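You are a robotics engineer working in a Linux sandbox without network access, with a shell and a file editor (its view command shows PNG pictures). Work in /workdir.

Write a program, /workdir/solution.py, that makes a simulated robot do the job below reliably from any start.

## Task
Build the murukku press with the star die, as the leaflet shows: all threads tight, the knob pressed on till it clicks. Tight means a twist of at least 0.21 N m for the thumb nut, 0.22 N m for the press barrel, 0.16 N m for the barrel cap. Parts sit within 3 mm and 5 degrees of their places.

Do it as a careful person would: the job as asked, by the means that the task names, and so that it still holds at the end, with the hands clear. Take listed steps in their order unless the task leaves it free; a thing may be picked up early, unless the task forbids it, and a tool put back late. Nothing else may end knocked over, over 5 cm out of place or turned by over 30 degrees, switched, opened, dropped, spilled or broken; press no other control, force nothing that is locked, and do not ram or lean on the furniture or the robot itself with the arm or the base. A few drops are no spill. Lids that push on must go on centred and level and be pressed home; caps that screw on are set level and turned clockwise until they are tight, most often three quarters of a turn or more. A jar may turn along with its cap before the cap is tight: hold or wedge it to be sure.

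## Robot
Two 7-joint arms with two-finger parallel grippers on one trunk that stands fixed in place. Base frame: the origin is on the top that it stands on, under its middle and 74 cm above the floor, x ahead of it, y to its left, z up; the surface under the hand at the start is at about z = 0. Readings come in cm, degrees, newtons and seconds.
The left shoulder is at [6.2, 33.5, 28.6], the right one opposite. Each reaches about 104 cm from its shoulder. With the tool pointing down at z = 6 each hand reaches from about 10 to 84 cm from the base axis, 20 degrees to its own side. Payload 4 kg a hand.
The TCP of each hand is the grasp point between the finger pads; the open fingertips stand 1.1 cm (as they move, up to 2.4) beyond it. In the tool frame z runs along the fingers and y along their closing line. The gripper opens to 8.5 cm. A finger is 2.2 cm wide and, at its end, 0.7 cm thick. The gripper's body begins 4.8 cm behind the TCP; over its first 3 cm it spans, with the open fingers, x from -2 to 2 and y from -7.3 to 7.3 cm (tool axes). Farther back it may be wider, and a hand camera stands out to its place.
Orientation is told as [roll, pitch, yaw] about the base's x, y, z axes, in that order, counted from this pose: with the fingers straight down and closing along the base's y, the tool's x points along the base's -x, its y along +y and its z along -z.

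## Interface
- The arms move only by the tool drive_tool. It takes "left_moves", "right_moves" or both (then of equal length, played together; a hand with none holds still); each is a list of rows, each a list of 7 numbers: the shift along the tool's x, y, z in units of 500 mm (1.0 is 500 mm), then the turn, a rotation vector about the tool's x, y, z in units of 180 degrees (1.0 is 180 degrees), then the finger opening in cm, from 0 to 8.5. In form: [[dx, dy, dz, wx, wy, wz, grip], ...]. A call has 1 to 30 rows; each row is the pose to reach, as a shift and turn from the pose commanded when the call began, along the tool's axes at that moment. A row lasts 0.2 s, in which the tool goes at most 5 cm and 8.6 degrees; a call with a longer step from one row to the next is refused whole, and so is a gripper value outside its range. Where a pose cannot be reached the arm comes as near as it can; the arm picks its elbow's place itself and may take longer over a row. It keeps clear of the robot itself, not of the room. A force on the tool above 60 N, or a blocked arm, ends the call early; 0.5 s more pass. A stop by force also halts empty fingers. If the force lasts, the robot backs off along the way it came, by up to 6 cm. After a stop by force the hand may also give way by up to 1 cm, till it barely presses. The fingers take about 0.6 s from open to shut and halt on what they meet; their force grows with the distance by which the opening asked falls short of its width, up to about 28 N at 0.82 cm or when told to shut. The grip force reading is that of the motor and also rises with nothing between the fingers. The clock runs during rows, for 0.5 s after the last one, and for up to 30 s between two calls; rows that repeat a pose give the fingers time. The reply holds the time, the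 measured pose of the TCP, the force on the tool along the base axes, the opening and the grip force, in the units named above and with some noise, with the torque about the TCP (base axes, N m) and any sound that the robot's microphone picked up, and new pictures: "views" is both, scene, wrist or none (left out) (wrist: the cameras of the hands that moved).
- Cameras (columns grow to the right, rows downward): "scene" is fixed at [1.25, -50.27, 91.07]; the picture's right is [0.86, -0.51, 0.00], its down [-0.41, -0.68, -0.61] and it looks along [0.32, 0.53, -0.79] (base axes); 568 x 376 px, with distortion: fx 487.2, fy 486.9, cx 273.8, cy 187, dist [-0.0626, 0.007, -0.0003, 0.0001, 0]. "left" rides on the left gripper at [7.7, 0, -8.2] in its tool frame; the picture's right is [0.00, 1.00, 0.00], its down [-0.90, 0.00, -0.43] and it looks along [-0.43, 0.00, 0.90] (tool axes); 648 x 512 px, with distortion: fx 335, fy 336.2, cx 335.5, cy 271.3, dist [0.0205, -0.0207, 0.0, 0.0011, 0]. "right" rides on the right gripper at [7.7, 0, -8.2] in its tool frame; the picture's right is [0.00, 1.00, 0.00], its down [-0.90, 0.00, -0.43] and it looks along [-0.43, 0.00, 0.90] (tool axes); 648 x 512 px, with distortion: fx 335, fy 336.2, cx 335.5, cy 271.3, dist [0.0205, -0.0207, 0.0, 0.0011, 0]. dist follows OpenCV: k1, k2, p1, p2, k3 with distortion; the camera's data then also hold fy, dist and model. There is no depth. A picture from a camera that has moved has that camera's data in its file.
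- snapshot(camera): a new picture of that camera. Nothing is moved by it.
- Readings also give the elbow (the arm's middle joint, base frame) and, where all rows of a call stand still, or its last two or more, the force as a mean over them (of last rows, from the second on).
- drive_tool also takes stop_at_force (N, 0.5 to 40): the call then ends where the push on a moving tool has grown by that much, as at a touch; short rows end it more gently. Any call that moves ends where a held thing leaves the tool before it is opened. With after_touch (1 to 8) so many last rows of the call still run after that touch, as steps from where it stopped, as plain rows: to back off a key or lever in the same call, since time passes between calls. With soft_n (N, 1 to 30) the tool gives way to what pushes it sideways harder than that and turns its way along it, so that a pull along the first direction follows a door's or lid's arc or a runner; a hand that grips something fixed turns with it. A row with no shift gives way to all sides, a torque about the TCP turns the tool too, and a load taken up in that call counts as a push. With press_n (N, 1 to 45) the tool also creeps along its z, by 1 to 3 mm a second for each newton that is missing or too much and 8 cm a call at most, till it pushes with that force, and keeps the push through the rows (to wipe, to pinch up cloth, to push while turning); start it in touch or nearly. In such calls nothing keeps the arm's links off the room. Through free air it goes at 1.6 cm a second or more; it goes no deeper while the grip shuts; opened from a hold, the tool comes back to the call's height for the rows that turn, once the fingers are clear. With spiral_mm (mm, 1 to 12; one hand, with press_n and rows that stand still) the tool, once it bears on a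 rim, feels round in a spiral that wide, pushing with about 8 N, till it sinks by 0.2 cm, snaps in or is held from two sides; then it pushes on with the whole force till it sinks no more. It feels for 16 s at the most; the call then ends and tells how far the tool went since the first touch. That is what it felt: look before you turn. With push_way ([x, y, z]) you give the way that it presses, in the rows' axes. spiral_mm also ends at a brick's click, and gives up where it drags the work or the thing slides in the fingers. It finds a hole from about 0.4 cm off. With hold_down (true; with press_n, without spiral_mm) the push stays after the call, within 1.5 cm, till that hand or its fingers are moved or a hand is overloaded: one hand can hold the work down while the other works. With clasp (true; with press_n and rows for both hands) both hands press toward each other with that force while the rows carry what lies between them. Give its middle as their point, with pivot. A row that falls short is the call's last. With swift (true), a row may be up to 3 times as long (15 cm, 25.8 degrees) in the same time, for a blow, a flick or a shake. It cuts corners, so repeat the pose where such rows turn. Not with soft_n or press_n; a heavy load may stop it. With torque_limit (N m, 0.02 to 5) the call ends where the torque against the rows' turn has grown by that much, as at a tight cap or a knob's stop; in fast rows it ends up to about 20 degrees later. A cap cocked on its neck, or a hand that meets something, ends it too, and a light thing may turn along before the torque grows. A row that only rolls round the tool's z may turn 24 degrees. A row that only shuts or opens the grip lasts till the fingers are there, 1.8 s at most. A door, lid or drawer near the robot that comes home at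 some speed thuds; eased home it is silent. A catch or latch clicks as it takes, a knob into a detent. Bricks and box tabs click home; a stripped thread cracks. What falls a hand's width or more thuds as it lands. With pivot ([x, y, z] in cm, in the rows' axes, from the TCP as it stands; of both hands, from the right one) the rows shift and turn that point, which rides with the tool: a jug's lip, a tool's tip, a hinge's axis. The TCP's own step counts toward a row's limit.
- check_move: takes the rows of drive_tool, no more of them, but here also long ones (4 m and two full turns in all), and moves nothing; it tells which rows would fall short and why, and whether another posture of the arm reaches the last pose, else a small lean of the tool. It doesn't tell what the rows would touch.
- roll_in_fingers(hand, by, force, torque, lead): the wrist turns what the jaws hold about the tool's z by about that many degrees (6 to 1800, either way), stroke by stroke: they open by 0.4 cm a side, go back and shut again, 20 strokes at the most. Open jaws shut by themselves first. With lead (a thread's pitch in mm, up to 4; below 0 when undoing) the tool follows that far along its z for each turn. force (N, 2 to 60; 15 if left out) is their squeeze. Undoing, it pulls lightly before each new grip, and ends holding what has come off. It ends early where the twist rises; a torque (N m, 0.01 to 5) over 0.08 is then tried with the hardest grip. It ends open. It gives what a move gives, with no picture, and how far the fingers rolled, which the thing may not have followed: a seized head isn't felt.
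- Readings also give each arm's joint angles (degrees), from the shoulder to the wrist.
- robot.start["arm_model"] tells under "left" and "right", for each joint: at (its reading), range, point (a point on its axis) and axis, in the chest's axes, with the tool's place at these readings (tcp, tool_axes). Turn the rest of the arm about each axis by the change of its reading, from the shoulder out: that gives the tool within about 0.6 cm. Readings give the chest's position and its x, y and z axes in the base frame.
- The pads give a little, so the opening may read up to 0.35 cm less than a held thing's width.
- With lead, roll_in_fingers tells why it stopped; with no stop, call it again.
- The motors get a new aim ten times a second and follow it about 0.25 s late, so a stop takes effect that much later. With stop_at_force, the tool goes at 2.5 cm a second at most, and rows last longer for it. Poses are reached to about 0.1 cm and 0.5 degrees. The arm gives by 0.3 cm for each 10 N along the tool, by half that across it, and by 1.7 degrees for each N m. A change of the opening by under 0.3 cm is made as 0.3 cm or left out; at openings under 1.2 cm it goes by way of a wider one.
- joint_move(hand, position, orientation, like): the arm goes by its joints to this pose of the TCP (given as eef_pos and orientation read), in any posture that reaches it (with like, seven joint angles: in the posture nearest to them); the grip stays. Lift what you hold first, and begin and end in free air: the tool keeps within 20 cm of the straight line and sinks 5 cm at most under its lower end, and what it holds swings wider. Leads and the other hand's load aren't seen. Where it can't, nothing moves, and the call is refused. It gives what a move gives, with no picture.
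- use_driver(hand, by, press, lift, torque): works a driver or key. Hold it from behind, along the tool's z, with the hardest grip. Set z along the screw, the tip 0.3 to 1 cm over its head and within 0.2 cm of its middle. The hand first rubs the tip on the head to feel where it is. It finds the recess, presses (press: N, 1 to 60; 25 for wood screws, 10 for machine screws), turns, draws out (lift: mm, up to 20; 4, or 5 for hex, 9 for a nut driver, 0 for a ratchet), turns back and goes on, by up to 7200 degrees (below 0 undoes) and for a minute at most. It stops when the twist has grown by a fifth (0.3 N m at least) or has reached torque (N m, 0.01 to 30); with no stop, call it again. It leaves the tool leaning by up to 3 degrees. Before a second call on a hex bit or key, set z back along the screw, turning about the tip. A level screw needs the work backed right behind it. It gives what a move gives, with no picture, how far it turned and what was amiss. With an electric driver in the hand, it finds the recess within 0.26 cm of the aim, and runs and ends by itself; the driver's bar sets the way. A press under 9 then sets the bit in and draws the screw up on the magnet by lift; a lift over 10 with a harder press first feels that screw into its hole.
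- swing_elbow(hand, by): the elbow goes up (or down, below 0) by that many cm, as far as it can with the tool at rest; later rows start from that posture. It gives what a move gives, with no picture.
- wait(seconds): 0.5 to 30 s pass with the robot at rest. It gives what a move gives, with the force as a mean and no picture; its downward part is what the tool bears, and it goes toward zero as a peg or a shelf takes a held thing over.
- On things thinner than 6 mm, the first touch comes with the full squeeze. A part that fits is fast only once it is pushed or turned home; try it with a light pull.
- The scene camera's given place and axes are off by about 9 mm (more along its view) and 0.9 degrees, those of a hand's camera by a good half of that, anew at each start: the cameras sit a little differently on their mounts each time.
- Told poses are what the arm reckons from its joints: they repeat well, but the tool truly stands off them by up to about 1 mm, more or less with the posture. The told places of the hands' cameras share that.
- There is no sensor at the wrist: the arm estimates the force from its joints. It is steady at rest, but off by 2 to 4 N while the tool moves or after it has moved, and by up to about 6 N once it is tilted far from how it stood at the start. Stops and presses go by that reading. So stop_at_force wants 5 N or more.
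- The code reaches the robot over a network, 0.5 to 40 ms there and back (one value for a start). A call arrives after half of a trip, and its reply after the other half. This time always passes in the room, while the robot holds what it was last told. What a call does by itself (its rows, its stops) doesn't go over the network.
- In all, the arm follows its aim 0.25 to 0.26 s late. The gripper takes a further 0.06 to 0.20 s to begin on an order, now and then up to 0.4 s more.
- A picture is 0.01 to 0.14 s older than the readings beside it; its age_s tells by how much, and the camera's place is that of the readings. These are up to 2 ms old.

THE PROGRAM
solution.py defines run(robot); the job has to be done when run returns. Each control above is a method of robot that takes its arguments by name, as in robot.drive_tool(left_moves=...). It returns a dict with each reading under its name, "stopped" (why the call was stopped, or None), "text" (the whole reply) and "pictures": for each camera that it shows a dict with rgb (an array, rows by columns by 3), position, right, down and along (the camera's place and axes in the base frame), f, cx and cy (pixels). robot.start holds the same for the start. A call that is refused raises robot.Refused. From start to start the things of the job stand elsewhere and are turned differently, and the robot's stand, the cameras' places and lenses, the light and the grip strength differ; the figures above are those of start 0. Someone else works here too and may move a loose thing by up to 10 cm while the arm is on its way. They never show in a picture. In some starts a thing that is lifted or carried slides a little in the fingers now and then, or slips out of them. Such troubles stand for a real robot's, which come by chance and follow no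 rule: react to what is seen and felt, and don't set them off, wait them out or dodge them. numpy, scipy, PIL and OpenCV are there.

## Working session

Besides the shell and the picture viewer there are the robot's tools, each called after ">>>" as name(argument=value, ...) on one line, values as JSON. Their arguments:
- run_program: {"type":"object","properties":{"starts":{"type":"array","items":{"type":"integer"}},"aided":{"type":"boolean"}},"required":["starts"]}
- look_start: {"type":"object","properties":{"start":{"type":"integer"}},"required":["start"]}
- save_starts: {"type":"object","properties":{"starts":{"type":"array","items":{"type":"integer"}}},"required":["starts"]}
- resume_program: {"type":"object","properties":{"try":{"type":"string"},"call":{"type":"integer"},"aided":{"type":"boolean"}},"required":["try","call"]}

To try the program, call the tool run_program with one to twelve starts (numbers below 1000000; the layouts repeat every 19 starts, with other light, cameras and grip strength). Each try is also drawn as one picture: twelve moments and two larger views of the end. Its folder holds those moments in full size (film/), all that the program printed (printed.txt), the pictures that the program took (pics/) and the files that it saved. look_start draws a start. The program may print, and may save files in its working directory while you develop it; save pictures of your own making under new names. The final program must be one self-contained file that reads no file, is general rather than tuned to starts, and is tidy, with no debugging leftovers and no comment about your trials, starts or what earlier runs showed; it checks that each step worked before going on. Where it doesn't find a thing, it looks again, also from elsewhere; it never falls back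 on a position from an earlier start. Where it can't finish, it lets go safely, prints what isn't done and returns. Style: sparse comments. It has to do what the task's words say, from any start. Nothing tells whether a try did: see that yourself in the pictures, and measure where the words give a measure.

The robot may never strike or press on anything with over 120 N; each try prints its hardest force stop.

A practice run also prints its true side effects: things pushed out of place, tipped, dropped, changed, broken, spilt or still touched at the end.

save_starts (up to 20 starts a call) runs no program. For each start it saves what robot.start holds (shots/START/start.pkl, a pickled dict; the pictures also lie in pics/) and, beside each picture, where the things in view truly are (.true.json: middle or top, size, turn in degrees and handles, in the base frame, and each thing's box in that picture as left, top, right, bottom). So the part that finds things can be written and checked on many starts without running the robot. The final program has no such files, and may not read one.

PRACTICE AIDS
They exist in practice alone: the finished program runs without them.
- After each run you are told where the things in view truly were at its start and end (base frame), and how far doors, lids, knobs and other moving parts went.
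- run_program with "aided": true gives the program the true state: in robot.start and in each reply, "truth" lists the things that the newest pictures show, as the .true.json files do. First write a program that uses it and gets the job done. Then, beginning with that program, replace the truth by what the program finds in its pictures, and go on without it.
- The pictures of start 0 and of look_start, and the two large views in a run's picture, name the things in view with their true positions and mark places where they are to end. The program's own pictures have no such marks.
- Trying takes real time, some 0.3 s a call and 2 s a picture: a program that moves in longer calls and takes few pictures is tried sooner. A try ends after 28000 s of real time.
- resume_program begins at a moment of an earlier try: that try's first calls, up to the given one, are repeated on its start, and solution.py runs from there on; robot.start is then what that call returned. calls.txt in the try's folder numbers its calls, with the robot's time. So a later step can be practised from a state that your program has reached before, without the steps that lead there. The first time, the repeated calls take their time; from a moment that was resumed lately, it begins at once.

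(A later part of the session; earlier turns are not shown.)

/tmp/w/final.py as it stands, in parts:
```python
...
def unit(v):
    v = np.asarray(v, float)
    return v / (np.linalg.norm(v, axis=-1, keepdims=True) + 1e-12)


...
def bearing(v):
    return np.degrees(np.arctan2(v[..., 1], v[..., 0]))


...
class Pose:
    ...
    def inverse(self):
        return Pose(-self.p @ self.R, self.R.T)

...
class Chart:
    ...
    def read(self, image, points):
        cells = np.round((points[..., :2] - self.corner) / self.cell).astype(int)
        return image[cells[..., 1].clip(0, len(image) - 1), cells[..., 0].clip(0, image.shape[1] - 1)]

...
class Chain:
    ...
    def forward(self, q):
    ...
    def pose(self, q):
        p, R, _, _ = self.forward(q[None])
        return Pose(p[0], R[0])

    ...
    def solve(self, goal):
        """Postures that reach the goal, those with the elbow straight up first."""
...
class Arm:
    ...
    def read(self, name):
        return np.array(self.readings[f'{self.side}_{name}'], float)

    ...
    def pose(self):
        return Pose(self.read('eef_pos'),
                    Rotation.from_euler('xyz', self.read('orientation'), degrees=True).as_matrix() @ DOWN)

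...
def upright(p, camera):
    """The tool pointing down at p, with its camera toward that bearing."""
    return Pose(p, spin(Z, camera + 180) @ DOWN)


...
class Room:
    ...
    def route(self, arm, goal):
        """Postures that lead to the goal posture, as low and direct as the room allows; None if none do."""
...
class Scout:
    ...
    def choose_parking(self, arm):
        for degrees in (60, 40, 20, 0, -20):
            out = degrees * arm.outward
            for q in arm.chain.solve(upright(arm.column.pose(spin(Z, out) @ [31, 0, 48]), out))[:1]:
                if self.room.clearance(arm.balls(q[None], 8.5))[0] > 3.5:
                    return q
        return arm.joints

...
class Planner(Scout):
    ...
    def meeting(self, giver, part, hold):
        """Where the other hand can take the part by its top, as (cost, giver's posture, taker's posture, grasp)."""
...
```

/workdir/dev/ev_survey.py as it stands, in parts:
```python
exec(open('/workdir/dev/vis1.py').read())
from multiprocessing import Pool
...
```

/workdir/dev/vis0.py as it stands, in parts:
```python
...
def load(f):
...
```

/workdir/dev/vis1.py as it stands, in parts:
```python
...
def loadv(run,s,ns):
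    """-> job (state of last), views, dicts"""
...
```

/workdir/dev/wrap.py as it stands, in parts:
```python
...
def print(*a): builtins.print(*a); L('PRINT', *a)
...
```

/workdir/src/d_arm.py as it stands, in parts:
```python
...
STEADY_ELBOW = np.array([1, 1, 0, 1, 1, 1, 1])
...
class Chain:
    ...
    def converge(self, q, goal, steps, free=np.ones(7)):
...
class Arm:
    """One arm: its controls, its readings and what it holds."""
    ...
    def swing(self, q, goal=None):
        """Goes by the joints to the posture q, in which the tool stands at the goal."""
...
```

```bash
cd /workdir && cat dev/vis1.py dev/mock.py dev/plan_test.py
```

```text
import glob,pickle,time,sys
exec(''.join(open(f).read() for f in sorted(glob.glob('/workdir/src/[a-f]_*.py'))))
sys.path.insert(0,'/workdir/dev'); from mont import mont
np.set_printoptions(precision=2,suppress=True,linewidth=200)
class R_: pass
_st={}
def start_of(s):
    if s%19 not in _st: _st[s%19]=pickle.load(open(f'/workdir/shots/{s%19}/start.pkl','rb'))
    return _st[s%19]
def loadv(run,s,ns):
    """-> job (state of last), views, dicts"""
    r=R_(); r.start=start_of(s); j=Job(r); vs=[]; ds=[]
    for n in ([ns] if isinstance(ns,int) else ns):
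        d=pickle.load(open(f'/workdir/runs/{run:03d}_start{s}/v{n:03d}.pkl','rb')); ds.append(d)
        j.readings.update(d['rd']); arm=j.arms[HANDS.index(d['side'])]; arm.eye=d['eye']
        for t,p in zip((j.stand,j.leaflet,j.rest,*j.parts),d['things']): t.pose=p and Pose(*p)
        j.press=[j.stand]+[j.parts[k] for k in d.get('press',range(d['step']))]
        pic=dict(d['pic']); pic['rgb']=cv2.imdecode(pic['rgb'],1)
        if d['hold']: arm.load=j.parts[d['step']]; arm.hold=Pose(*d['hold'])
        vs.append(j.view(pic,arm))
    return j,vs,ds
def draw(v,things,scale=1,others=()):
    im=cv2.resize(v.picture['rgb'][...,::-1]*(0.6+0.4*v.free[...,None]),None,fx=scale,fy=scale,interpolation=cv2.INTER_CUBIC).clip(0,255).astype(np.uint8)
    for t in things:
        f=t.pose and v.edges(t,others,2)
        if f:
            for q in (v.project(f[0])+.5)*scale-.5: cv2.circle(im,tuple(np.round(q).astype(int).tolist()),int(scale>1.5),(0,0,255),-1)
    return im
def crop(v,things,at,half=110,scale=2,others=()):
    im=draw(v,things,scale,others); c=(v.project(at[None])[0]*scale).astype(int); h=half*scale
    im=cv2.copyMakeBorder(im,h,h,h,h,0); c=np.clip(c,0,[im.shape[1]-2*h,im.shape[0]-2*h]); return im[c[1]:c[1]+2*h,c[0]:c[0]+2*h]
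NAMES={'press yoke':0,'thumb nut':1,'star die':3,'press barrel':4,'plunger':5,'barrel cap':6,'plunger knob':7}
def true_thing(j,t):
    """only for tilt 0/90/180"""
    p=j.parts[NAMES[t['name']]]; R=spin(Z,t['yaw'])@spin(Y,t['tilt']); return p.at(Pose(np.array(t['centre'])-R@p.shape.middle,R))
def count(run,s): return len(glob.glob(f'/workdir/runs/{run:03d}_start{s}/v*.pkl'))
import pickle, numpy as np
from scipy.spatial.transform import Rotation
class Mock:
    class Refused(Exception): pass
    def __init__(s,G,n):
        s.G=G; s.start=pickle.load(open(f'/workdir/shots/{n}/start.pkl','rb')); s.t=0; s.n=0
        s.C={h:G['Chain'](s.start['arm_model'][h],np.array(s.start['chest position'])) for h in('left','right')}
        s.q={h:np.array(s.start[h+'_joint angles'],float) for h in s.C}; s.gap={h:8.5 for h in s.C}; s.log=[]
        s.cmd={h:s.C[h].pose(s.q[h]) for h in s.C}
        s.start.update(s.reply())
    def reply(s,stopped=None,**k):
        o=dict(t=round(s.t,1),stopped=stopped,text='',**k); s.n+=1
        for h in s.C:
            P=s.C[h].pose(s.q[h]); o[h+'_eef_pos']=P.p; o[h+'_orientation']=Rotation.from_matrix(P.R@s.G['DOWN']).as_euler('xyz',degrees=True)
            o[h+'_joint angles']=s.q[h].copy(); o[h+'_finger_gap']=s.gap[h]; o[h+'_force']=[0,0,0]; o[h+'_finger_force']=0
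        return o
    def joint_move(s,hand,position,orientation,like):
        P=s.G['Pose'](position,Rotation.from_euler('xyz',orientation,degrees=True).as_matrix()@s.G['DOWN'])
        q,ok=s.C[hand].converge(np.array([like]),P,30); assert ok[0]
        s.t+=.7+np.abs(q[0]-s.q[hand]).max()/20; s.q[hand]=q[0]; s.cmd[hand]=P; return s.reply()
    def drive_tool(s,left_moves=None,right_moves=None,**k):
        h='left' if left_moves else 'right'; rows=np.array(left_moves or right_moves); assert len(rows)<=30
        d=np.diff(np.vstack([np.zeros(7),rows]),axis=0); assert np.linalg.norm(d[:,:3],axis=1).max()<=.1 and np.linalg.norm(d[:,3:6],axis=1).max()*180<=8.6
        c=s.cmd[h]
        for r in rows:
            P=c@s.G['Pose'](r[:3]*50,s.G['turn'](r[3:6]*180)); q,ok=s.C[h].converge(s.q[h][None],P,10)
            if not ok[0] or s.C[h].slack(q[0])<0: print('MOCK: fell short',h,P.p,q)
            s.q[h]=q[0]; s.cmd[h]=P; s.t+=.2; s.gap[h]=r[6]
        s.t+=.5; return s.reply()
    def wait(s,seconds): s.t+=seconds; return s.reply()
    def snapshot(s,camera): return dict(pictures={camera:s.start['pictures'][camera]})
import sys,glob,json,time; sys.path.insert(0,'/workdir/dev'); from mock import Mock
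exec(''.join(open(f).read() for f in sorted(glob.glob('/workdir/src/[a-f]_*.py'))))
from multiprocessing import Pool
G=globals(); np.set_printoptions(precision=1,suppress=True,linewidth=200)
ST={1:(29,20),2:(39,20),8:(29,-10),9:(29,20),10:(34,-15),15:(35,-4),16:(24,10),17:(24,5),18:(35,-4),7:(39,-10)}
NAMES={'press yoke':'yoke','thumb nut':'thumb nut','star die':'star die','press barrel':'barrel','plunger':'plunger','barrel cap':'cap','plunger knob':'knob'}
def truth(n):
    d={}
    for f in glob.glob(f'/workdir/shots/{n}/pics/*.true.json'):
        for t in json.load(open(f))['things']: d[t['name'],round(t['centre'][0]),round(t['centre'][1])]=t
    return list(d.values())
class M2(Mock):
    def drive_tool(s,**k):
        o=Mock.drive_tool(s,**k); h='left' if k.get('left_moves') else 'right'
        if s.gap[h]==0: s.gap[h]=s.width; o=s.reply()
        return o
    def roll_in_fingers(s,hand,**k): s.t+=20; return s.reply('torque asked',**{'fingers rolled':10})
class V: tool=None
class J(Job):
    def look(s,arm): v=V(); v.arm=arm; v.tool=arm.pose; s.robot.t+=.5; return v
    def screen(s,v): pass
    def find_stand(s,v): s.stand.pose=Pose([*ST.get(s.n,(39,-10)),0],spin(Z,0 if s.n in(15,18) else 90)); return True
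    def find_leaflet(s,v):
        t=[t for t in truth(s.n) if 'leaf' in t['name']][0]; R=spin(Z,t['yaw']+90); foot=Pose(np.array(t['centre'])*[1,1,0]-R[:,0]*9.6,R)
        s.leaflet.pose=foot@Pose(Z*.2,spin(Y,-61)); back=foot@Pose(X*LEAFLET_DEPTH,spin(Y,-100)); s.back=b=spin(Z,-90 if s.n in(15,18) else 0)
        s.room.things+=[Thing(LEAFLET,back+back.R[:,0]*-3.4),Thing(WALL,Pose(s.stand.pose.p+b[:,0]*41,b))]; return True
    def find_parts(s,v):
        rng=np.random.default_rng(s.seed)
        for t in truth(s.n):
            P=Pose(np.array(t['centre'])*[1,1,0]+rng.normal(0,[.15,.15,0]),spin(Z,t['yaw']))
            if t['name'] in NAMES:
                p=[p for p in s.parts if p.name==NAMES[t['name']] and not p.pose][0]
                p.pose=(P if p.name in('yoke','barrel') else Pose(P.p))@p.rests[0]
            if t['name']=='die rest': s.rest.pose=P
        if s.rest.pose.local(s.die.pose.p)[0]>0: s.rest.pose=s.rest.pose@Pose(R=spin(Z,180))
        s.rng=rng
    def mount(s,step):
        p=step.part
        if s.seed>=100 and not s.setbacks:  # fallen anywhere between its place and the stand
            for _ in range(99):
                at=(p.middle+(s.stand.pose.p-p.middle)*s.rng.random()+s.rng.normal(0,5,3))*[1,1,0]
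                pose=Pose(at,spin(Z,s.rng.uniform(0,360)))@p.rests[s.rng.integers(p is s.die,len(p.rests))]
                if s.room.clearance(np.c_[pose(p.shape.cloud),p.shape.cloud[:,0]*0][None],[p])[0]>0 and all(apart(at,a.column.pose.p)>9 for a in s.arms): p.pose=pose; break
        s.at=p.middle,p.pose.tilt
        Job.mount(s,step)
    def map_table(s,v):
        L=Pose(s.stand.pose.p,s.back).local(s.chart.points); x,y=L[...,0],L[...,1]
        bad=(x<-40)|(x>41)|(abs(y)>65)|(np.hypot(x-16,y-50)<12)|((abs(x-16)<15)&(abs(y+50)<10))
        s.room.things.append(Clutter(s.chart,bad)); s.elbow_room=s.chart.gaps(bad)
    def still_there(s,*a): return True
    def check_hold(s,*a): return 1
    def why(s,arm,a,b):
        q=np.linspace(a,b,30); balls=arm.balls(q); o={}
        for k,t in enumerate(s.room.things):
            if t.pose:
                d=t.distance(balls[...,:3],balls[...,3]).min(-1)
                if d.min()<2.5: o[t.name or k]=d[[0,d.argmin(),-1]].round(1).tolist(),int(d.argmin())
        print('   why',arm.side,a,b,arm.chain.pose(a).p,arm.chain.pose(b).p,o,s.room.arm_clearance(arm,q)[::3],'other',s.room.other(arm).pose.p)
    def travel(s,arm,q,goal=None):
        try: Job.travel(s,arm,q,goal)
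        except Trouble: s.why(arm,arm.joints,q); raise SystemError
    def put_down(s,arm,t):
        p=arm.load; Job.put_down(s,arm,t); s.notes.append(f'->{p.middle[:2].round()}')
        if len(s.notes)>30: raise SystemError
    def hand_over(s,arm):
        t0=time.time(); a=Job.hand_over(s,arm); s.notes.append(f'H{(a.pose@a.hold).p.round()}{time.time()-t0:.0f}s'); return a
    def free_hands(s): raise SystemError(s.at)
    def pick(s,arm,part,grasp,op):
        s.robot.width=part.width; tool=part.pose@grasp
        if part.pose.tilt>45 or angle(tool.axis,-Z)>5: s.notes.append(f"{part.name[-4:]}{part.pose.tilt:.0f}:{arm.side[0]}{angle(tool.axis,-Z):.0f}/c{s.room.hand_clearance(tool,[op],[part]):.1f}"+(f"/j3={arm.joints[2]:.0f}" if abs(arm.joints[2])>15 else ''))
        return Job.pick(s,arm,part,grasp,op)
fit=lambda views,thing,*a,**k: thing.pose
likeness=lambda *a: 1
def one(a):
    n=a%100; t0=time.time(); r=M2(G,n); j=J(r); j.n=n; j.seed=a; j.notes=[]
    try: j.build()
    except (Trouble,SystemError) as e: print(a,'FAILED',e)
    print(a,round(r.t),r.n,f'{time.time()-t0:.0f}s',*j.notes,flush=True)
if __name__=='__main__':
    with Pool(2) as P: P.map(one,list(eval(sys.argv[1])),1)
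```

```bash
cd /workdir && export OMP_NUM_THREADS=1 OPENBLAS_NUM_THREADS=1 && mkdir -p /tmp/w && cat > /tmp/w/t1.py <<'EOF'
exec(open('/workdir/dev/vis1.py').read())
def path(arm,a,b,tag=''):
    q=np.linspace(a,b,41); p,R,pts,_=arm.chain.forward(q)
    d=unit(p[-1]-p[0]); off=(p-p[0])-np.outer((p-p[0])@d,d)
    lin=np.linspace(p[0],p[-1],41)
    print(tag,arm.side,np.round(a),np.round(b),'from',p[0],'to',p[-1],'off %.1f param %.1f sink %.1f'%(np.linalg.norm(off,axis=1).max(),np.linalg.norm(p-lin,axis=1).max(),min(p[0,2],p[-1,2])-p[:,2].min()))
j,vs,ds=loadv(11,0,9)
L,Rr=j.arms
a=np.array([-23,0,38,75,0,105,1.])
out=bearing(j.stand.pose.p-L.chain.shoulder)
for cam in (-90,0,90):
    for q in L.chain.solve(upright(j.stand.pose.p+Z*21,out-cam))[:1]: path(L,a,q)
# all accepted moves
import re
mx=[]
for f in sorted(glob.glob('/workdir/runs/01[01]_start*/log.txt')):
    last={}
    for l in open(f):
        m=re.match(r'  t\S+ r\S+ ([lr]) (\w+) .*?g [\d.]+ \[([-\d ]+)\]',l)
        if m:
            q=np.array(m[3].split(),float); h=m[1]
            if m[2]=='joint' and h in last:
                arm=j.arms['lr'.index(h)]; qq=np.linspace(last[h],q,41); p=arm.chain.forward(qq)[0]
                d=unit(p[-1]-p[0]); off=(p-p[0])-np.outer((p-p[0])@d,d)
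                mx.append((np.linalg.norm(off,axis=1).max(),np.linalg.norm(p-np.linspace(p[0],p[-1],41),axis=1).max(),min(p[0,2],p[-1,2])-p[:,2].min(),np.abs(q-last[h]).max()))
            last[h]=q
mx=np.array(mx); print(len(mx)); print(np.sort(mx,0)[-12:])
EOF
python3 /tmp/w/t1.py
```

```text
 left [-23.   0.  38.  75.   0. 105.   1.] [ 52.  36.   0.  74.  -0.  70. -90.] from [21.4  59.99 47.86] to [ 38.97 -10.03  21.  ] off 22.2 param 22.7 sink 0.0
 left [-23.   0.  38.  75.   0. 105.   1.] [52. 36.  0. 74. -0. 70.  0.] from [21.4  59.99 47.86] to [ 38.97 -10.03  21.  ] off 22.2 param 22.7 sink 0.0
 left [-23.   0.  38.  75.   0. 105.   1.] [52. 36.  0. 74. -0. 70. 90.] from [21.4  59.99 47.86] to [ 38.97 -10.03  21.  ] off 22.2 param 22.7 sink 0.0
1330
[[ 27.7   28.4    1.36 208.  ]
 [ 27.9   28.57   1.53 208.  ]
 [ 28.17  28.93   1.71 208.  ]
 [ 28.32  29.01   1.73 208.  ]
 [ 28.63  29.53   1.96 208.  ]
 [ 28.71  29.78   2.01 216.  ]
 [ 32.18  32.96   2.07 220.  ]
 [ 32.67  33.46   2.97 222.  ]
 [ 32.69  33.62   3.04 224.  ]
 [ 32.92  33.75   3.12 224.  ]
 [ 33.55  34.04   4.65 224.  ]
 [ 36.74  38.37   7.62 229.  ]]
```

```bash
cd /workdir && export OMP_NUM_THREADS=1 OPENBLAS_NUM_THREADS=1 && cat > /tmp/w/t2.py <<'EOF'
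exec(open('/workdir/dev/vis1.py').read())
import re
j,vs,ds=loadv(11,0,9)
rows=[]
for f in sorted(glob.glob('/workdir/runs/01[01]_start*/log.txt')):
    last={}; ct=[l.split() for l in open(f.replace('log.txt','calls.txt'))]; 
    jt=[(float(b[1]),float(b[1])-float(a[1])) for a,b in zip(ct,ct[1:]) if len(b)>3 and b[3]=='joint_move']
    jt=dict(jt)
    for l in open(f):
        m=re.match(r'  t(\S+) r\S+ ([lr]) (\w+) .*?g [\d.]+ \[([-\d ]+)\]',l)
        if m:
            q=np.array(m[4].split(),float); h=m[2]; t=float(m[1])
            if m[3]=='joint' and h in last and t in jt:
                arm=j.arms['lr'.index(h)]; qq=np.linspace(last[h],q,41); p=arm.chain.forward(qq)[0]
                d=unit(p[-1]-p[0]); off=(p-p[0])-np.outer((p-p[0])@d,d)
                rows.append((np.linalg.norm(off,axis=1).max(),min(p[0,2],p[-1,2])-p[:,2].min(),np.abs(q-last[h]).max(),jt[t],f[14:26],h,last[h].astype(int),q.astype(int)))
            last[h]=q
rows.sort(key=lambda r:-r[0])
seen=set()
for r in rows[:140]:
    k=(r[5],round(r[0]),round(r[2]/3))
    if k in seen: continue
    seen.add(k)
    print('%.1f sink %.1f dq %.0f T %.1f'%r[:4],*r[4:])
a=np.array([r[:4] for r in rows]); 
for lo in range(0,240,20):
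    m=(a[:,2]>=lo)&(a[:,2]<lo+20)&(a[:,0]<15)
    if m.any(): print(lo,m.sum(),np.percentile(a[m,3]-a[m,2]/20,[0,10,50,90]))
EOF
python3 /tmp/w/t2.py | cut -c1-170
```

```text
36.7 sink 0.0 dq 123 T 7.1 010_start9/l r [ 75  48  -1  68   9  45 -21] [-48   1  12  74   0 105   1]
33.5 sink 0.0 dq 132 T 7.5 010_start9/l r [-48   1  13  74   0 105   1] [  84   39    0   90    0   51 -128]
32.9 sink 0.0 dq 132 T 6.7 011_start18/ l [-48   1  12  74   0 106   1] [ 84  29   3 111 -26  38   2]
32.7 sink 0.0 dq 127 T 6.3 011_start8/l l [-52   1   8  74   0 106   0] [75 47 -1 71  0 63 48]
32.7 sink 0.0 dq 128 T 7.1 011_start8/l l [  72   50    1   64   -1   66 -127] [-54   1   7  74   0 106   1]
32.2 sink 0.0 dq 117 T 6.8 010_start1/l r [ 64  54 -12  51  10  76  -8] [-53   1   7  74   0 105   0]
28.7 sink 0.0 dq 121 T 7.7 011_start18/ l [ 35  31  -5 120  22 -16 -12] [-50   1  10  74   0 105   0]
28.6 sink 0.0 dq 111 T 5.8 011_start8/l r [-38   0  22  75   0 105   0] [73 36  0 97  0 47 -8]
28.3 sink 1.7 dq 114 T 7.1 011_start23/ l [ 81   6  -7  85  33  55 -49] [-33   0  27  75   0 105   0]
28.2 sink 0.0 dq 114 T 23.9 010_start9/l r [66 41  0 65  0 74 90] [-48   1  13  74   0 105   1]
27.9 sink 0.0 dq 90 T 8.2 010_start1/l r [-22   0  39  75   0 105   1] [ 67  41   1  65  -1  74 -89]
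27.7 sink 0.0 dq 93 T 7.4 010_start9/l r [-26   0  35  75   0 105   1] [ 67  41   2  65  -1  74 -89]
27.6 sink 0.0 dq 111 T 6.4 011_start16/ l [-32   0  29  74   0 105   1] [ 79  34   0 100   0  60  89]
27.1 sink 0.0 dq 126 T 6.3 011_start16/ l [-47   0  13  74   0 105   0] [ 79  34   0 100   0  61  89]
25.8 sink 0.0 dq 116 T 7.7 011_start16/ r [66 31 -2 97  1 52 22] [-50   1  10  74   0 105   0]
24.4 sink 0.0 dq 93 T 5.3 011_start16/ r [-25   0  36  75   0 105   1] [ 68  26   1  91   0  63 -89]
23.6 sink 0.0 dq 87 T 5.4 011_start8/l l [-25   0  36  75   0 105   1] [59 29 -4 86  2 65 88]
23.5 sink 0.0 dq 124 T 7.1 010_start1/l r [ 55  39  -1  52   1  89 124] [-53   1   7  74   0 105   0]
23.3 sink 0.0 dq 114 T 25.0 011_start8/l l [ 62  29   1  86   0  65 -90] [-52   1   8  74   0 106   0]
23.0 sink 0.0 dq 116 T 9.0 010_start12/ l [  33   52    2  104 -116   44  -26] [-52   0   9  74   0 105   0]
22.8 sink 0.0 dq 89 T 5.2 010_start7/l l [-28   0  34  75   0 105   1] [53 36  0 74  0 70 90]
22.6 sink 0.0 dq 102 T 5.9 011_start3/l l [52 36 -1 74  1 70 90] [-50   1  11  74   0 106   1]
22.6 sink 0.0 dq 85 T 5.4 010_start18/ l [ 33  62   2  42  -2  77 -65] [-52   1   9  74   0 105   0]
22.6 sink 0.0 dq 105 T 5.9 010_start3/l l [52 36 -1 74  0 70 89] [-53   1   7  74   0 105   0]
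22.4 sink 0.0 dq 90 T 5.4 010_start0/l l [-23   0  38  75   0 105   0] [53 36  0 74  0 70 90]
22.3 sink 0.0 dq 103 T 6.3 011_start23/ l [52 36  0 74  0 70 90] [-51   1   9  74   0 105   0]
22.2 sink 0.0 dq 125 T 9.8 011_start16/ l [ 78   6  -1  88   0  86 101] [-47   0  13  74   0 105   0]
21.5 sink 0.0 dq 100 T 6.2 011_start18/ l [ 52  32   0  96   0  52 -67] [-48   1  12  74   0 106   1]
20.9 sink 2.0 dq 102 T 6.2 011_start16/ l [ 64  -8   0  98  14  47 -20] [-38   0  22  74   0 106   1]
20.8 sink 0.0 dq 72 T 13.4 011_start16/ r [ 54   1 -24  94   0  85  12] [-18   0  43  75   0 105   1]
20.7 sink 0.0 dq 78 T 5.1 010_start0/l l [ 24  49   2  95 -75  44 -53] [-54   1   7  74   0 105   0]
20.6 sink 0.0 dq 104 T 6.4 011_start16/ r [-50   1  10  74   0 105   0] [ 54   1 -24  94   0  85  12]
20.3 sink 0.0 dq 89 T 5.2 010_start18/ l [-24   0  37  75   0 105   1] [53 27  1 90  0 63 90]
20.3 sink 0.0 dq 100 T 5.8 011_start15/ l [51 27  0 90  0 63 90] [-49   1  12  74   0 105   0]
20.1 sink 0.4 dq 93 T 6.0 010_start1/l r [-53   1   7  74   0 105   0] [ 30  37  -1  39 -46 113  93]
18.7 sink 0.0 dq 117 T 7.4 011_start23/ r [ 19  42   0  94 -64  48 118] [-51   0  10  74   0 105   1]
18.7 sink 0.0 dq 77 T 4.5 011_start7/l r [-51   1  10  74   0 105   1] [ 26  34   4 111 -76  45  39]
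17.3 sink 0.0 dq 88 T 6.7 011_start8/l r [ 43  17  -2 122   1  42  59] [-45   0  16  74   0 105   0]
16.5 sink 0.0 dq 88 T 5.7 011_start16/ l [ 48   5  -4 121   1  54  89] [-32   0  29  74   0 105   1]
15.3 sink 0.0 dq 89 T 5.4 011_start8/l r [ 47   9   3 116  -1  54 -89] [-38   0  22  75   0 105   0]
14.4 sink 0.0 dq 90 T 5.3 010_start0/l r [ 35  18   1 103   0  58 -89] [-49   1  12  74   0 105   1]
13.8 sink 0.0 dq 80 T 4.8 011_start23/ r [31 15 -4 97  0 67 55] [-49   1  12  74   0 105   0]
13.7 sink 0.0 dq 84 T 5.0 011_start7/l r [34 15  0 97  0 67 11] [-50   0  11  74   0 105   1]
13.6 sink 0.0 dq 73 T 6.8 010_start9/l l [ 27  10  -2 133   0  37  31] [-46   0  14  74   0 105   1]
13.5 sink 0.0 dq 70 T 6.5 010_start1/l l [ 27  10  -2 132   1  39  30] [-43   0  18  74   0 105   1]
12.9 sink 7.6 dq 115 T 6.5 010_start12/ l [ 60  49   1  48  32  84 -92] [ 38  38   0  89 -83  35 -72]
12.2 sink 0.0 dq 69 T 4.1 010_start0/l r [-49   1  12  74   0 105   1] [20 28 -2 71  1 81 68]
11.7 sink 0.0 dq 59 T 3.7 011_start16/ r [-18   0  43  75   0 105   1] [  0  39   1  99 -33  78  60]
11.5 sink 0.0 dq 89 T 5.3 010_start1/l l [ 22   2  -7 125   0  54  90] [-23   0  38  75   0 105   1]
11.5 sink 0.0 dq 63 T 3.6 010_start12/ r [-53   1   7  74   0 105   0] [ 10  31   0  99   0  50 -45]
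11.4 sink 0.0 dq 70 T 3.8 010_start1/l l [-43   0  18  74   0 105   1] [27 10 -2 96  0 74 61]
11.3 sink 0.0 dq 89 T 5.3 010_start9/l l [ 20   2  -9 124   0  54  90] [-24   0  36  75   0 105   1]
11.2 sink 0.0 dq 75 T 7.5 010_start1/l l [ 30  10   2  97   0  73 -74] [-43   0  18  74   0 105   1]
10.5 sink 0.0 dq 53 T 3.4 011_start15/ r [59 38 -1 90  1 53 12] [  6   0   6  74   0 105   0]
10.4 sink 0.0 dq 143 T 8.6 011_start7/l l [-10  32   2 117 -56  59 144] [-51   1  10  74   0 105   1]
10.3 sink 0.0 dq 69 T 4.2 011_start3/l r [  1  21  -2 123   0  36  25] [-50   0  10  74   0 105   1]
10.3 sink 0.0 dq 53 T 3.6 011_start23/ l [-51   1   9  74   0 105   0] [ -8  40   2  99 -53  64  44]
9.8 sink 0.0 dq 119 T 6.7 010_start12/ r [  28    7    0   72    0  100 -118] [-40   0  21  74   0 105   1]
9.8 sink 0.0 dq 118 T 6.7 010_start12/ l [  27    7   -1   72    0  100 -118] [-40   0  21  74   0 105   0]
9.8 sink 0.0 dq 118 T 6.7 010_start0/l r [  26    7   -3   72    0  100 -118] [-42   0  18  74   0 105   0]
9.7 sink 3.0 dq 86 T 5.8 011_start16/ l [77 24 -3 96  1 74 88] [ 62  18  -1 127 -42 -12  33]
9.6 sink 0.0 dq 119 T 6.7 010_start0/l l [  28    7    0   72    0  100 -118] [-38   0  22  74   0 105   1]
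9.4 sink 0.0 dq 118 T 6.6 010_start18/ l [  28    7    1   72    0  100 -118] [-37   0  23  74   0 105   0]
9.1 sink 0.0 dq 65 T 3.9 010_start1/l l [-23   0  38  75   0 105   1] [ -3  22  -1 118   1  40  59]
9.1 sink 0.0 dq 72 T 4.4 011_start23/ r [-51   0  10  74   0 105   1] [-19  33   0 113 -22  76  73]
8.3 sink 0.0 dq 44 T 2.7 010_start9/l l [-24   0  36  75   0 105   1] [-44  44   2 115  -7  66  -1]
8.0 sink 0.0 dq 75 T 5.2 011_start16/ l [ 67  22   2 140 -22 -28   9] [ 64  -8   0  98  14  47 -20]
7.1 sink 0.0 dq 96 T 5.6 011_start23/ l [  77   43    0   87   26   51 -101] [  79   40   -5  115  122   29 -148]
7.0 sink 3.0 dq 73 T 4.4 010_start1/l r [ 94  36  -1  90 -24  55  99] [ 79  54 -64  80  49  76  65]
6.9 sink 0.0 dq 58 T 5.0 011_start18/ r [ 43  25  -1 108   0  47 -29] [  9   1   9  74   0 105   1]
6.6 sink 0.0 dq 91 T 5.4 011_start23/ l [  86   29   -1  122  110   28 -140] [ 81   6  -7  85  33  55 -49]
6.4 sink 0.0 dq 77 T 4.6 010_start12/ l [-40   0  21  74   0 105   0] [ 11   2  -2  78   0 100  77]
6.3 sink 0.0 dq 85 T 5.7 011_start7/l r [ 30  43   0 108 -86  37  45] [ 36  19   2 103  -1  58  71]
6.3 sink 0.0 dq 76 T 4.6 010_start12/ r [-49   1  11  74   0 105   1] [  4   3  -9  77   0 100  77]
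6.3 sink 0.0 dq 78 T 4.6 010_start0/l r [-42   0  18  74   0 105   0] [ 11   2  -2  78   0 100  78]
6.2 sink 0.0 dq 70 T 3.9 010_start9/l l [-44  18   0 122   0  40  34] [ 26  11  -4 133   1  36  29]
5.8 sink 0.0 dq 52 T 3.2 010_start18/ r [ 10   1  10  74   0 105   0] [ 28  53   2  23  -2 103 -27]
5.8 sink 0.0 dq 90 T 5.3 010_start15/ r [  4   1   5  74   0 105   0] [ 43  20  -2 102   0  59 -90]
5.6 sink 0.0 dq 40 T 3.8 011_start7/l l [  52   40   -1   81    1   59 -111] [  18   37    8   41    0   98 -122]
5.5 sink 0.0 dq 89 T 5.3 010_start18/ r [ 45  19   1 102   0  58 -89] [ 10   1  10  74   0 105   0]
5.3 sink 0.0 dq 129 T 7.7 011_start7/l l [67 30 -5 86 18 57 22] [ -5  39  -3 120 -67  48 151]
5.2 sink 0.0 dq 35 T 5.8 010_start7/l l [  7   2   2  72   0 105  -5] [-28   0  34  75   0 105   1]
5.2 sink 0.0 dq 34 T 8.6 011_start0/l l [ 11   2   6  72  -1 105  -5] [-23   0  38  75   0 105   1]
5.1 sink 0.0 dq 44 T 2.9 011_start18/ r [ 10   0  10  74   0 105   0] [ 18  44   0  76   0  61 -30]
5.1 sink 0.0 dq 34 T 5.8 010_start3/l r [  7   2   2  72   0 105  -5] [-27   0  34  75   0 105   1]
5.0 sink 0.0 dq 41 T 3.7 010_start0/l l [52 33 -2 62  1 84 37] [ 17   2   5  78   0 100  78]
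4.9 sink 0.0 dq 86 T 6.5 010_start12/ l [52 33 -1 62  1 85 -8] [ 14   2   2  78   0 100  78]
4.9 sink 0.0 dq 220 T 12.6 010_start12/ l [  53   33    2   63   -1   84 -142] [ 10   2  -3  78   0 100  78]
4.5 sink 0.0 dq 38 T 2.6 010_start7/l l [ 18  28   2 104  -2  48 -88] [ 56  47  -1  66   1  67 -72]
4.4 sink 0.0 dq 61 T 17.5 010_start0/l l [ 53  36   1  74  -1  70 -90] [  26   16    2  135   -2   28 -127]
4.4 sink 0.0 dq 97 T 5.6 010_start9/l l [-46   0  14  74   0 105   1] [ -8 -11   0 118   0  73  98]
4.3 sink 3.1 dq 125 T 8.4 010_start3/l r [  33   55   33   78   -9   96 -152] [-27  34   2 122 -54  57 -27]
4.1 sink 0.0 dq 36 T 2.5 010_start1/l r [ 30  37  -1  39 -46 113  93] [ 27  60  -2  66 -41  77 129]
4.1 sink 0.0 dq 70 T 4.4 010_start9/l l [-44  44   2 115  -7  66  -1] [-28 -26   0 126   0  80 -17]
4.0 sink 1.7 dq 48 T 3.2 010_start3/l r [-30  33   6 119 -48  60 -27] [  9  22   2 117   0  42 -32]
0 105 [0.6  0.75 1.5  2.78]
20 207 [0.5  0.7  1.15 8.86]
40 215 [0.35 0.6  1.1  8.22]
60 123 [0.3  0.66 1.1  4.25]
80 411 [0.4  0.75 0.85 1.5 ]
100 132 [0.65 0.7  0.8  4.1 ]
120 58 [0.7 0.8 0.9 6.3]
140 5 [0.75 0.89 1.45 4.6 ]
160 7 [0.85 0.85 0.95 2.31]
180 7 [0.8  0.8  3.4  4.16]
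200 9 [0.7  0.74 0.8  1.3 ]
220 6 [0.7  0.7  0.8  2.67]
```

```bash
cd /workdir && export OMP_NUM_THREADS=1 OPENBLAS_NUM_THREADS=1 && cat > /tmp/w/t3.py <<'EOF'
exec(open('/workdir/dev/vis1.py').read())
def path(arm,a,b,tag=''):
    q=np.linspace(a,b,41); p,R,pts,_=arm.chain.forward(q)
    d=unit(p[-1]-p[0]); off=(p-p[0])-np.outer((p-p[0])@d,d)
    print(tag,arm.side,np.round(a),np.round(b),'from',p[0],'to',p[-1],'axis',R[-1][:,2],'off %.1f sink %.1f'%(np.linalg.norm(off,axis=1).max(),min(p[0,2],p[-1,2])-p[:,2].min()))
for s,n,q in ((3,22,[8,13,-1,111,0,56,19]),(8,22,[75,50,-1,74,2,56,47]),(15,26,[72,27,-6,119,29,39,-28]),(18,22,[86,20,1,102,-18,53,-11])):
    j,vs,ds=loadv(11,s,n); arm=vs[0].arm; part=j.parts[4]
    for a in j.arms: a.parking=a.joints if a is not arm else j.choose_parking(a)
    hold=arm.pose.inverse()@part.pose
    part.pose=None; arm.load,arm.hold=part,hold
    j.readings[arm.side+'_joint angles']=q; P=arm.chain.pose(np.array(q,float)); j.readings[arm.side+'_eef_pos']=P.p; j.readings[arm.side+'_finger_gap']=4.8
    f=j.meeting(arm,part,hold)
    r=j.room.route(arm,f[1])
    for a,b in zip([arm.joints]+r,r): path(arm,a,b,s)
EOF
python3 /tmp/w/t3.py | cut -c1-250; grep -h "joint" runs/011_start{7,23}/log.txt | grep -v "\[ *-\?0\.[0-9]* *-\?0\.[0-9]* " | cut -c1-170 | head -30
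```

```text
3 right [  8.  13.  -1. 111.   0.  56.  19.] [ 30.  31.   0. 103. 113. -42. -69.] from [ 41.04 -27.31  21.06] to [43.98 11.   21.06] axis [-0.    0.71 -0.71] off 24.7 sink 0.2
3 right [ 30.  31.   0. 103. 113. -42. -69.] [ 30.  43.   0. 108.  93. -38. -43.] from [43.98 11.   21.06] to [43.98 11.    9.99] axis [ 0.    0.71 -0.71] off 0.4 sink 0.0
8 left [75. 50. -1. 74.  2. 56. 47.] [ 42.  43.   0.  92. 107. -33. -72.] from [ 20.92 -23.35   7.11] to [ 43.98 -23.01  14.98] axis [ 0.   -0.71 -0.71] off 7.1 sink 0.0
8 left [ 42.  43.   0.  92. 107. -33. -72.] [ 42.  48.   0.  93.  98. -32. -61.] from [ 43.98 -23.01  14.98] to [ 43.98 -23.01   9.98] axis [-0.   -0.71 -0.71] off 0.1 sink 0.0
15 right [ 72.  27.  -6. 119.  29.  39. -28.] [ 49.  44.   0. 106.  77. -28. -44.] from [22.08  0.2  10.25] to [35.04 23.01 10.02] axis [-0.    0.71 -0.71] off 1.6 sink 0.8
18 left [ 86.  20.   1. 102. -18.  53. -11.] [ 40.  28.   0. 106.  95.  -7. -89.] from [  2.13 -11.92  21.64] to [ 52.35 -11.22  21.63] axis [ 0.46 -0.54 -0.71] off 4.3 sink 1.7
18 left [ 40.  28.   0. 106.  95.  -7. -89.] [ 40.  42.   0. 111.  22. -19. -14.] from [ 52.35 -11.22  21.63] to [ 52.35 -11.23   9.97] axis [ 0.45 -0.54 -0.71] off 2.3 sink 0.0
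  t226.6 r498 l joint  [ 28.61 -14.62  11.45] [-14.9  -0.2  77.7] F [-0.1  1.4  0. ] g 8.53 [70 37 -3 95 22 43 14]  
  t239.4 r531 l joint  [ 30.59 -14.89  21.09] [-14.8  -0.2  77.7] F [-0.9  1.2 -4.2] g 4.76 [67 30 -5 86 18 57 22]  
  t251.6 r570 r joint  [44.1   5.4  15.63] [ -44.9   -0.3 -179.8] F [-0.5 -1.3 -0.6] g 8.53 [ 26  34   4 111 -76  45  39]  
  t192.7 r433 r joint  [52.99 10.94  9.95] [  0.3  44.8 -89.8] F [ 1.8 -2.4  0.3] g 4.76 [ 23  49  -3  91 -69  41 121]  
  t196.3 r444 l joint  [53.05 18.59 15.63] [ 45.    0.1 179.6] F [1.3 1.1 0.2] g 8.52 [ -8  40   2  99 -53  64  44]  
  t216.6 r507 l joint  [52.93 12.93 20.95] [  44.9    0.3 -180. ] F [ 0.2  1.7 -4.2] g 4.76 [ -3  34  -1  98 -52  63  33]  
  t569.8 r1796 l joint  [ 25.6  -23.48  10.37] [  0.2  45.2 130.3] F [ 0.3  1.  -1.1] g 4.2 [  79   40   -5  115  122   29 -148]  
  t574.2 r1807 r joint  [ 30.49 -29.34  16.05] [ -45.     0.2 -140.1] F [ 0.2 -3.7  1.8] g 8.52 [-19  33   0 113 -22  76  73]  
  t590.6 r1855 l joint  [ 21.93 -19.2   48.  ] [  0.2  45.  130.5] F [ 1.6  1.2 -1.6] g 8.52 [ 81   6  -7  85  33  55 -49]  
  t599.9 r1876 r joint  [ 26.73 -25.01  26.33] [ -42.1    0.1 -139.7] F [ 1.7 -2.8 -0.1] g 4.2 [-14  15  -2 115 -23  87  62]  
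  t607.5 r1901 r joint  [ 52.32 -10.43  26.22] [ -0.1  20.  -50.1] F [ 0.4 -3.4  0.8] g 4.2 [ 16  36   1  68 -18  86 118]  
  t609.5 r1907 r joint  [ 52.31 -10.46   7.33] [  0.1  20.  -50. ] F [ 0.1 -3.8  0.6] g 4.2 [ 14  48  -3  83 -19  59 126]  
```

```bash
cd /workdir && grep -n "" runs/011_start15/calls.txt | sed -n 88,112p | cut -c1-100; sed -n 86,112p runs/011_start15/log.txt | cut -c1-170; cat runs/011_start15/printed.txt | head -20
```

```text
88:88 181.5 s drive_tool
89:89 182.7 s drive_tool
90:90 183.7 s wait
91:91 183.7 s snapshot
92:92 189.8 s joint_move
93:93 190.8 s wait
94:94 190.8 s snapshot
95:95 192.6 s drive_tool
96:96 195.7 s drive_tool
97:97 196.7 s wait
98:98 196.8 s snapshot
99:99 199.0 s drive_tool
100:100 200.1 s drive_tool
101:101 201.9 s joint_move
102:102 203.9 s joint_move
103:103 204.9 s wait
104:104 205.0 s snapshot
105:105 206.0 s drive_tool
106:106 208.7 s drive_tool
107:107 209.5 s drive_tool
108:108 210.4 s drive_tool
109:109 212.1 s drive_tool
110:110 213.1 s drive_tool
111:111 216.6 s joint_move
112:112 217.6 s wait
still_there True [22.34  0.19  2.41] 90 0.65
  t192.6 r430 r drive  [20.5   0.74  9.54] [  15.    -0.1 -107.1] F [-0.9  1.2 -0.4] g 6.92 [ 75  28  -6 119  29  39 -31]  
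  t195.7 r438 r drive {'stop_at_force': 10} [22.    0.3   3.78] [  15.    -0.1 -107. ] F [ 0.1  0.7 -1.4] g 6.92 [ 76  36  -1 122  35  28 -35]  
look 26 pick [([22.3, 0.2, 2.4], 90)]
still_there True [22.3   0.2   2.42] 90 0.56
  t199.0 r448 r drive  [22.02  0.31  3.78] [  15.    -0.1 -107. ] F [-0.4  0.7 -1. ] g 4.73 [ 76  36  -1 122  35  28 -35]  
  t200.1 r451 r drive  [22.01  0.22  7.29] [  15.    -0.1 -107. ] F [-0.9  0.2 -4.2] g 4.73 [ 74  31  -4 120  32  34 -31]  
  t201.9 r458 r joint  [22.07  0.23 10.03] [  15.    -0.1 -107. ] F [-0.3  0.2 -5.4] g 4.73 [ 72  27  -6 119  29  39 -28]  
PRINT barrel: it found no way there; nothing moved
  t203.9 r466 r joint  [24.65 11.14  7.03] [  15.    -0.1 -107. ] F [-0.3  1.1 -4.7] g 4.73 [ 76  40  -2  99  23  44 -21]  
look 27 put_down [([25.0, 11.0, 5.7], 90)]
hold barrel [ 0.05 -0.01 -0.05] [-0.   0.2  0.2] 0.63
  t206.0 r471 r drive  [24.69 11.11  4.68] [  15.    -0.1 -107. ] F [-0.4  2.  -3.3] g 4.73 [ 76  43  -1 100  24  41 -22]  
  t208.7 r476 r drive {'stop_at_force': 7} [24.72 11.09  3.75] [  15.1   -0.1 -107. ] F [-0.6  0.2  1.3] g 4.73 [ 76  44   0 100  24  40 -23]  
  t209.5 r477 r drive  [24.71 11.06  3.76] [  15.    -0.1 -107. ] F [ 0.6  1.7 -5.3] g 4.73 [ 76  44   0 100  24  40 -23]  
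  t210.4 r479 r drive  [24.74 11.1   3.78] [  15.    -0.1 -107. ] F [ 0.4  1.8 -2. ] g 6.39 [ 76  44   0 100  24  40 -23]  
  t212.1 r483 r drive  [22.71 11.69 11.52] [  15.    -0.1 -107. ] F [-0.4  0.7 -1.7] g 6.39 [ 77  36  -3  96  22  51 -20]  
  t213.1 r485 r drive  [22.72 11.69 11.53] [  15.    -0.1 -107. ] F [-0.5  0.7 -2. ] g 8.48 [ 77  36  -3  96  22  51 -20]  
===== barrel
  t216.6 r494 r joint  [25.06 11.04 11.82] [   0.2   -0.1 -106.7] F [-1.   0.  -0.8] g 8.48 [66 35 -1 95  1 50  6]  
look 28 fetch [([24.8, 11.0, 2.4], 90)]
still_there True [24.79 11.03  2.42] 90 0.7
  t219.0 r500 r drive  [24.76 11.05  9.82] [  -0.1    0.  -106.8] F [-0.5 -0.4  0.6] g 6.89 [66 37 -2 97  1 47  6]  
  t222.2 r507 r drive {'stop_at_force': 10} [24.79 11.06  3.8 ] [  -0.1   -0.1 -106.8] F [-2.3  0.   0.2] g 6.89 [66 43 -2 99  2 38  5]  
look 29 pick [([24.8, 11.0, 2.4], 90)]
still_there True [24.81 11.05  2.43] 90 0.61
  t225.4 r515 r drive  [24.79 11.06  3.84] [   0.     0.  -106.8] F [-2.2 -1.3  1.9] g 4.76 [66 43 -2 99  2 38  5]  
barrel: it found no way there; nothing moved
barrel: it found no way there; nothing moved
barrel: it found no way there; nothing moved
barrel: it found no way there; nothing moved
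barrel: it found no way there; nothing moved
barrel: it found no way there; nothing moved
Stopped: the barrel could not be fitted. Not fitted: thumb nut, thumb nut, barrel, plunger, cap, knob.
```

```bash
cd /workdir && cat > dev/exp_refuse.py <<'EOF'

import pickle
np.set_printoptions(precision=1, suppress=True, linewidth=200)
def run(robot):
    st = pickle.load(open('/workdir/shots/15/start.pkl', 'rb'))
    class W:
        start = dict(robot.start, arm_model=st['arm_model'])
        def __getattr__(s, k): return getattr(robot, k)
    rd = dict(robot.start); arm = Arm(W(), 'right', rd)
    def go(q):
        q = np.array(q, float); t = rd['t']
        try:
            arm.swing(q); print('ok', q, '->', arm.joints, arm.pose.p, 'T', round(rd['t'] - t, 1), rd['stopped']); return True
        except robot.Refused as e:
            print('refused', q, arm.chain.pose(q).p, e); return False
    A = arm.joints; B = np.array([49, 44, 0, 106, 77, -28, -44.])
    if go(B): go(A)
    for f in (.25, .5, .75, 1): go(A + (B - A) * f)
    go(A)
    up = arm.chain.converge(B[None], arm.chain.pose(B) + Z * 12, 12, STEADY_ELBOW)[0][0]
    go(up); go(B); go(A)
    F = B * [1, 1, 1, 1, 1, -1, 1] + [0, 0, 0, 0, -180, 0, 180]
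    Fu = arm.chain.converge(F[None], arm.chain.pose(F) + Z * 14, 12, STEADY_ELBOW)[0][0]
    Au = arm.chain.converge(A[None], arm.chain.pose(A) + Z * 14, 12, STEADY_ELBOW)[0][0]
    go(Au); go(Fu); go(F)
EOF
cat src/a_base.py src/d_arm.py dev/exp_refuse.py > solution.py
```

```text
(no output)
```

>>> resume_program(try="011_start15", call=101)

```text
start 15: the program crashed; ended at 202 s after 0 calls; force stops 0; side effects: press barrel is still touched; picture: runs/012_start15/film.png
truly, at the start (base frame, cm): press yoke middle [40.6, 12.6, 1.1], turned 161.0 degrees; star die middle [59.2, -14.5, 2.9], turned 178.0 degrees; plunger middle [16.2, 20.2, 6.1], turned -75.0 degrees; thumb nut middle [35.2, -14.5, 0.8], turned 86.0 degrees; thumb nut middle [54.2, 13.5, 0.8], turned 163.0 degrees; press barrel middle [22.3, 0.2, 2.4], turned 73.0 degrees; barrel cap middle [9.2, -22.4, 1.1], turned 16.0 degrees; plunger knob middle [25.0, -16.7, 2.0], turned 164.0 degrees; press leaflet middle [35.4, -35.0, 13.3], turned -180.0 degrees; die rest middle [63.2, -14.6, 1.3], turned 178.0 degrees; noodle die middle [67.2, -14.8, 2.9], turned 178.0 degrees
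truly, at the end (base frame, cm): press yoke middle [35.1, -4.0, 7.3], turned -180.0 degrees; star die middle [35.0, -4.0, 7.4], turned 176.0 degrees; plunger middle [16.2, 20.2, 6.1], turned -75.0 degrees; thumb nut middle [35.2, -14.5, 0.8], turned 86.0 degrees; thumb nut middle [54.2, 13.5, 0.8], turned 163.0 degrees; press barrel middle [22.4, 0.1, 8.7], turned 163.0 degrees; barrel cap middle [9.2, -22.4, 1.1], turned 16.0 degrees; plunger knob middle [25.0, -16.7, 2.0], turned 164.0 degrees; press leaflet middle [35.4, -35.0, 13.3], turned -180.0 degrees; murukku tray middle [-15.0, -20.0, 1.1], turned -92.0 degrees; die rest middle [63.2, -14.6, 1.3], turned 178.0 degrees
Traceback (most recent call last):
  File "solution.py", line 361, in run
    rd = dict(robot.start); arm = Arm(W(), 'right', rd)
                                  ~~~^^^^^^^^^^^^^^^^^^
  File "solution.py", line 292, in __init__
    self.column = Thing(COLUMN, Pose(self.chain.shoulder * [1, 1, 0]))
                  ^^^^^
NameError: name 'Thing' is not defined
```

```bash
cd /workdir && cat src/[a-d]_*.py dev/exp_refuse.py > solution.py
```

```text
(no output)
```

>>> resume_program(try="011_start15", call=101)

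```text
start 15: the program ran to its end; ended at 228 s after 12 calls; force stops 0; side effects: press barrel is still touched; picture: runs/013_start15/film.png
truly, at the start (base frame, cm): press yoke middle [40.6, 12.6, 1.1], turned 161.0 degrees; star die middle [59.2, -14.5, 2.9], turned 178.0 degrees; plunger middle [16.2, 20.2, 6.1], turned -75.0 degrees; thumb nut middle [35.2, -14.5, 0.8], turned 86.0 degrees; thumb nut middle [54.2, 13.5, 0.8], turned 163.0 degrees; press barrel middle [22.3, 0.2, 2.4], turned 73.0 degrees; barrel cap middle [9.2, -22.4, 1.1], turned 16.0 degrees; plunger knob middle [25.0, -16.7, 2.0], turned 164.0 degrees; press leaflet middle [35.4, -35.0, 13.3], turned -180.0 degrees; die rest middle [63.2, -14.6, 1.3], turned 178.0 degrees; noodle die middle [67.2, -14.8, 2.9], turned 178.0 degrees
truly, at the end (base frame, cm): press yoke middle [35.1, -4.0, 7.3], turned -180.0 degrees; star die middle [35.0, -4.0, 7.4], turned 176.0 degrees; plunger middle [16.2, 20.2, 6.1], turned -75.0 degrees; thumb nut middle [35.2, -14.5, 0.8], turned 86.0 degrees; thumb nut middle [54.2, 13.5, 0.8], turned 163.0 degrees; press barrel middle [35.6, 23.8, 8.6], turned -70.0 degrees; barrel cap middle [9.2, -22.4, 1.1], turned 16.0 degrees; plunger knob middle [25.0, -16.7, 2.0], turned 164.0 degrees
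refused [ 49.  44.   0. 106.  77. -28. -44.] [35.5 22.7  9.6] it found no way there; nothing moved
ok [ 66.2  31.5  -4.6 115.8  41.1  22.  -32.1] -> [ 66.7  31.5  -4.  115.7  40.6  22.  -31.7] [28.4  9.   8.9] T 1.6 None
ok [ 60.5  35.6  -3.  112.5  53.    5.4 -36. ] -> [ 60.7  35.6  -2.8 112.4  50.6   5.3 -33.8] [32.8 16.   9. ] T 2.3 None
ok [ 54.7  39.8  -1.5 109.2  65.  -11.3 -40. ] -> [ 55.   39.7  -1.1 109.2  66.4 -11.7 -41.6] [35.2 20.7  9.4] T 1.6 None
ok [ 49.  44.   0. 106.  77. -28. -44.] -> [ 46.6  44.   -3.8 105.9  77.4 -25.4 -43.2] [35.5 22.7  9.7] T 1.5 None
refused [ 71.9  27.3  -6.1 119.   29.1  38.7 -28.1] [22.1  0.3 10. ] it found no way there; nothing moved
ok [ 49.   30.9   0.  101.2 110.6 -29.2 -82. ] -> [ 49.8  30.7   0.9 101.3 110.2 -29.5 -82. ] [35.4 22.7 21.6] T 2.7 None
ok [ 49.  44.   0. 106.  77. -28. -44.] -> [ 47.6  44.1  -2.  106.   77.  -26.9 -43.5] [35.5 22.7  9.6] T 2.6 None
refused [ 71.9  27.3  -6.1 119.   29.1  38.7 -28.1] [22.1  0.3 10. ] it found no way there; nothing moved
refused [ 71.5  13.1  -6.1 106.9  18.4  62.6 -13.4] [22.   0.3 24. ] it found no way there; nothing moved
ok [ 49.   29.1   0.   99.7 -64.3  30.5  92.2] -> [ 48.9  29.1  -0.1  99.7 -64.   30.6  91.8] [35.5 22.8 23.6] T 10.6 None
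ok [  49.   44.    0.  106. -103.   28.  136.] -> [  49.7   43.9    1.   106.  -102.8   28.6  135.6] [35.5 22.8  9.6] T 2.9 None
```

```bash
cd /workdir && ls runs/013_start15/film; python3 -c "
import cv2,glob
print(cv2.imread(sorted(glob.glob('runs/013_start15/film/*png'))[0]).shape)"
cat > dev/exp_path.py <<'EOF'

np.set_printoptions(precision=1, suppress=True, linewidth=200)
def run(robot):
    rd = dict(robot.start); arm = Arm(robot, 'left', rd); other = Arm(robot, 'right', rd)
    def go(q, arm=arm):
        q = np.array(q, float); t = rd['t']
        try:
            arm.swing(q); print('ok', q, '->', arm.joints, arm.pose.p, 't', t, rd['t'], rd['stopped']); return True
        except robot.Refused as e:
            print('refused', q, arm.chain.pose(q).p, e); return False
    go([-20, 15, -40, 74, 0, 90, 120], other)
    go([-45, 15, 0, 74, 0, 91, 120])
    go([70, 35, 0, 70, 0, 75, 120])
EOF
cat src/[a-d]_*.py dev/exp_path.py > solution.py
```

```text
00_200s.png
01_200s.png
02_212s.png
03_212s.png
04_212s.png
05_212s.png
06_225s.png
07_225s.png
08_225s.png
09_225s.png
10_228s.png
11_228s.png
(400, 640, 3)
```

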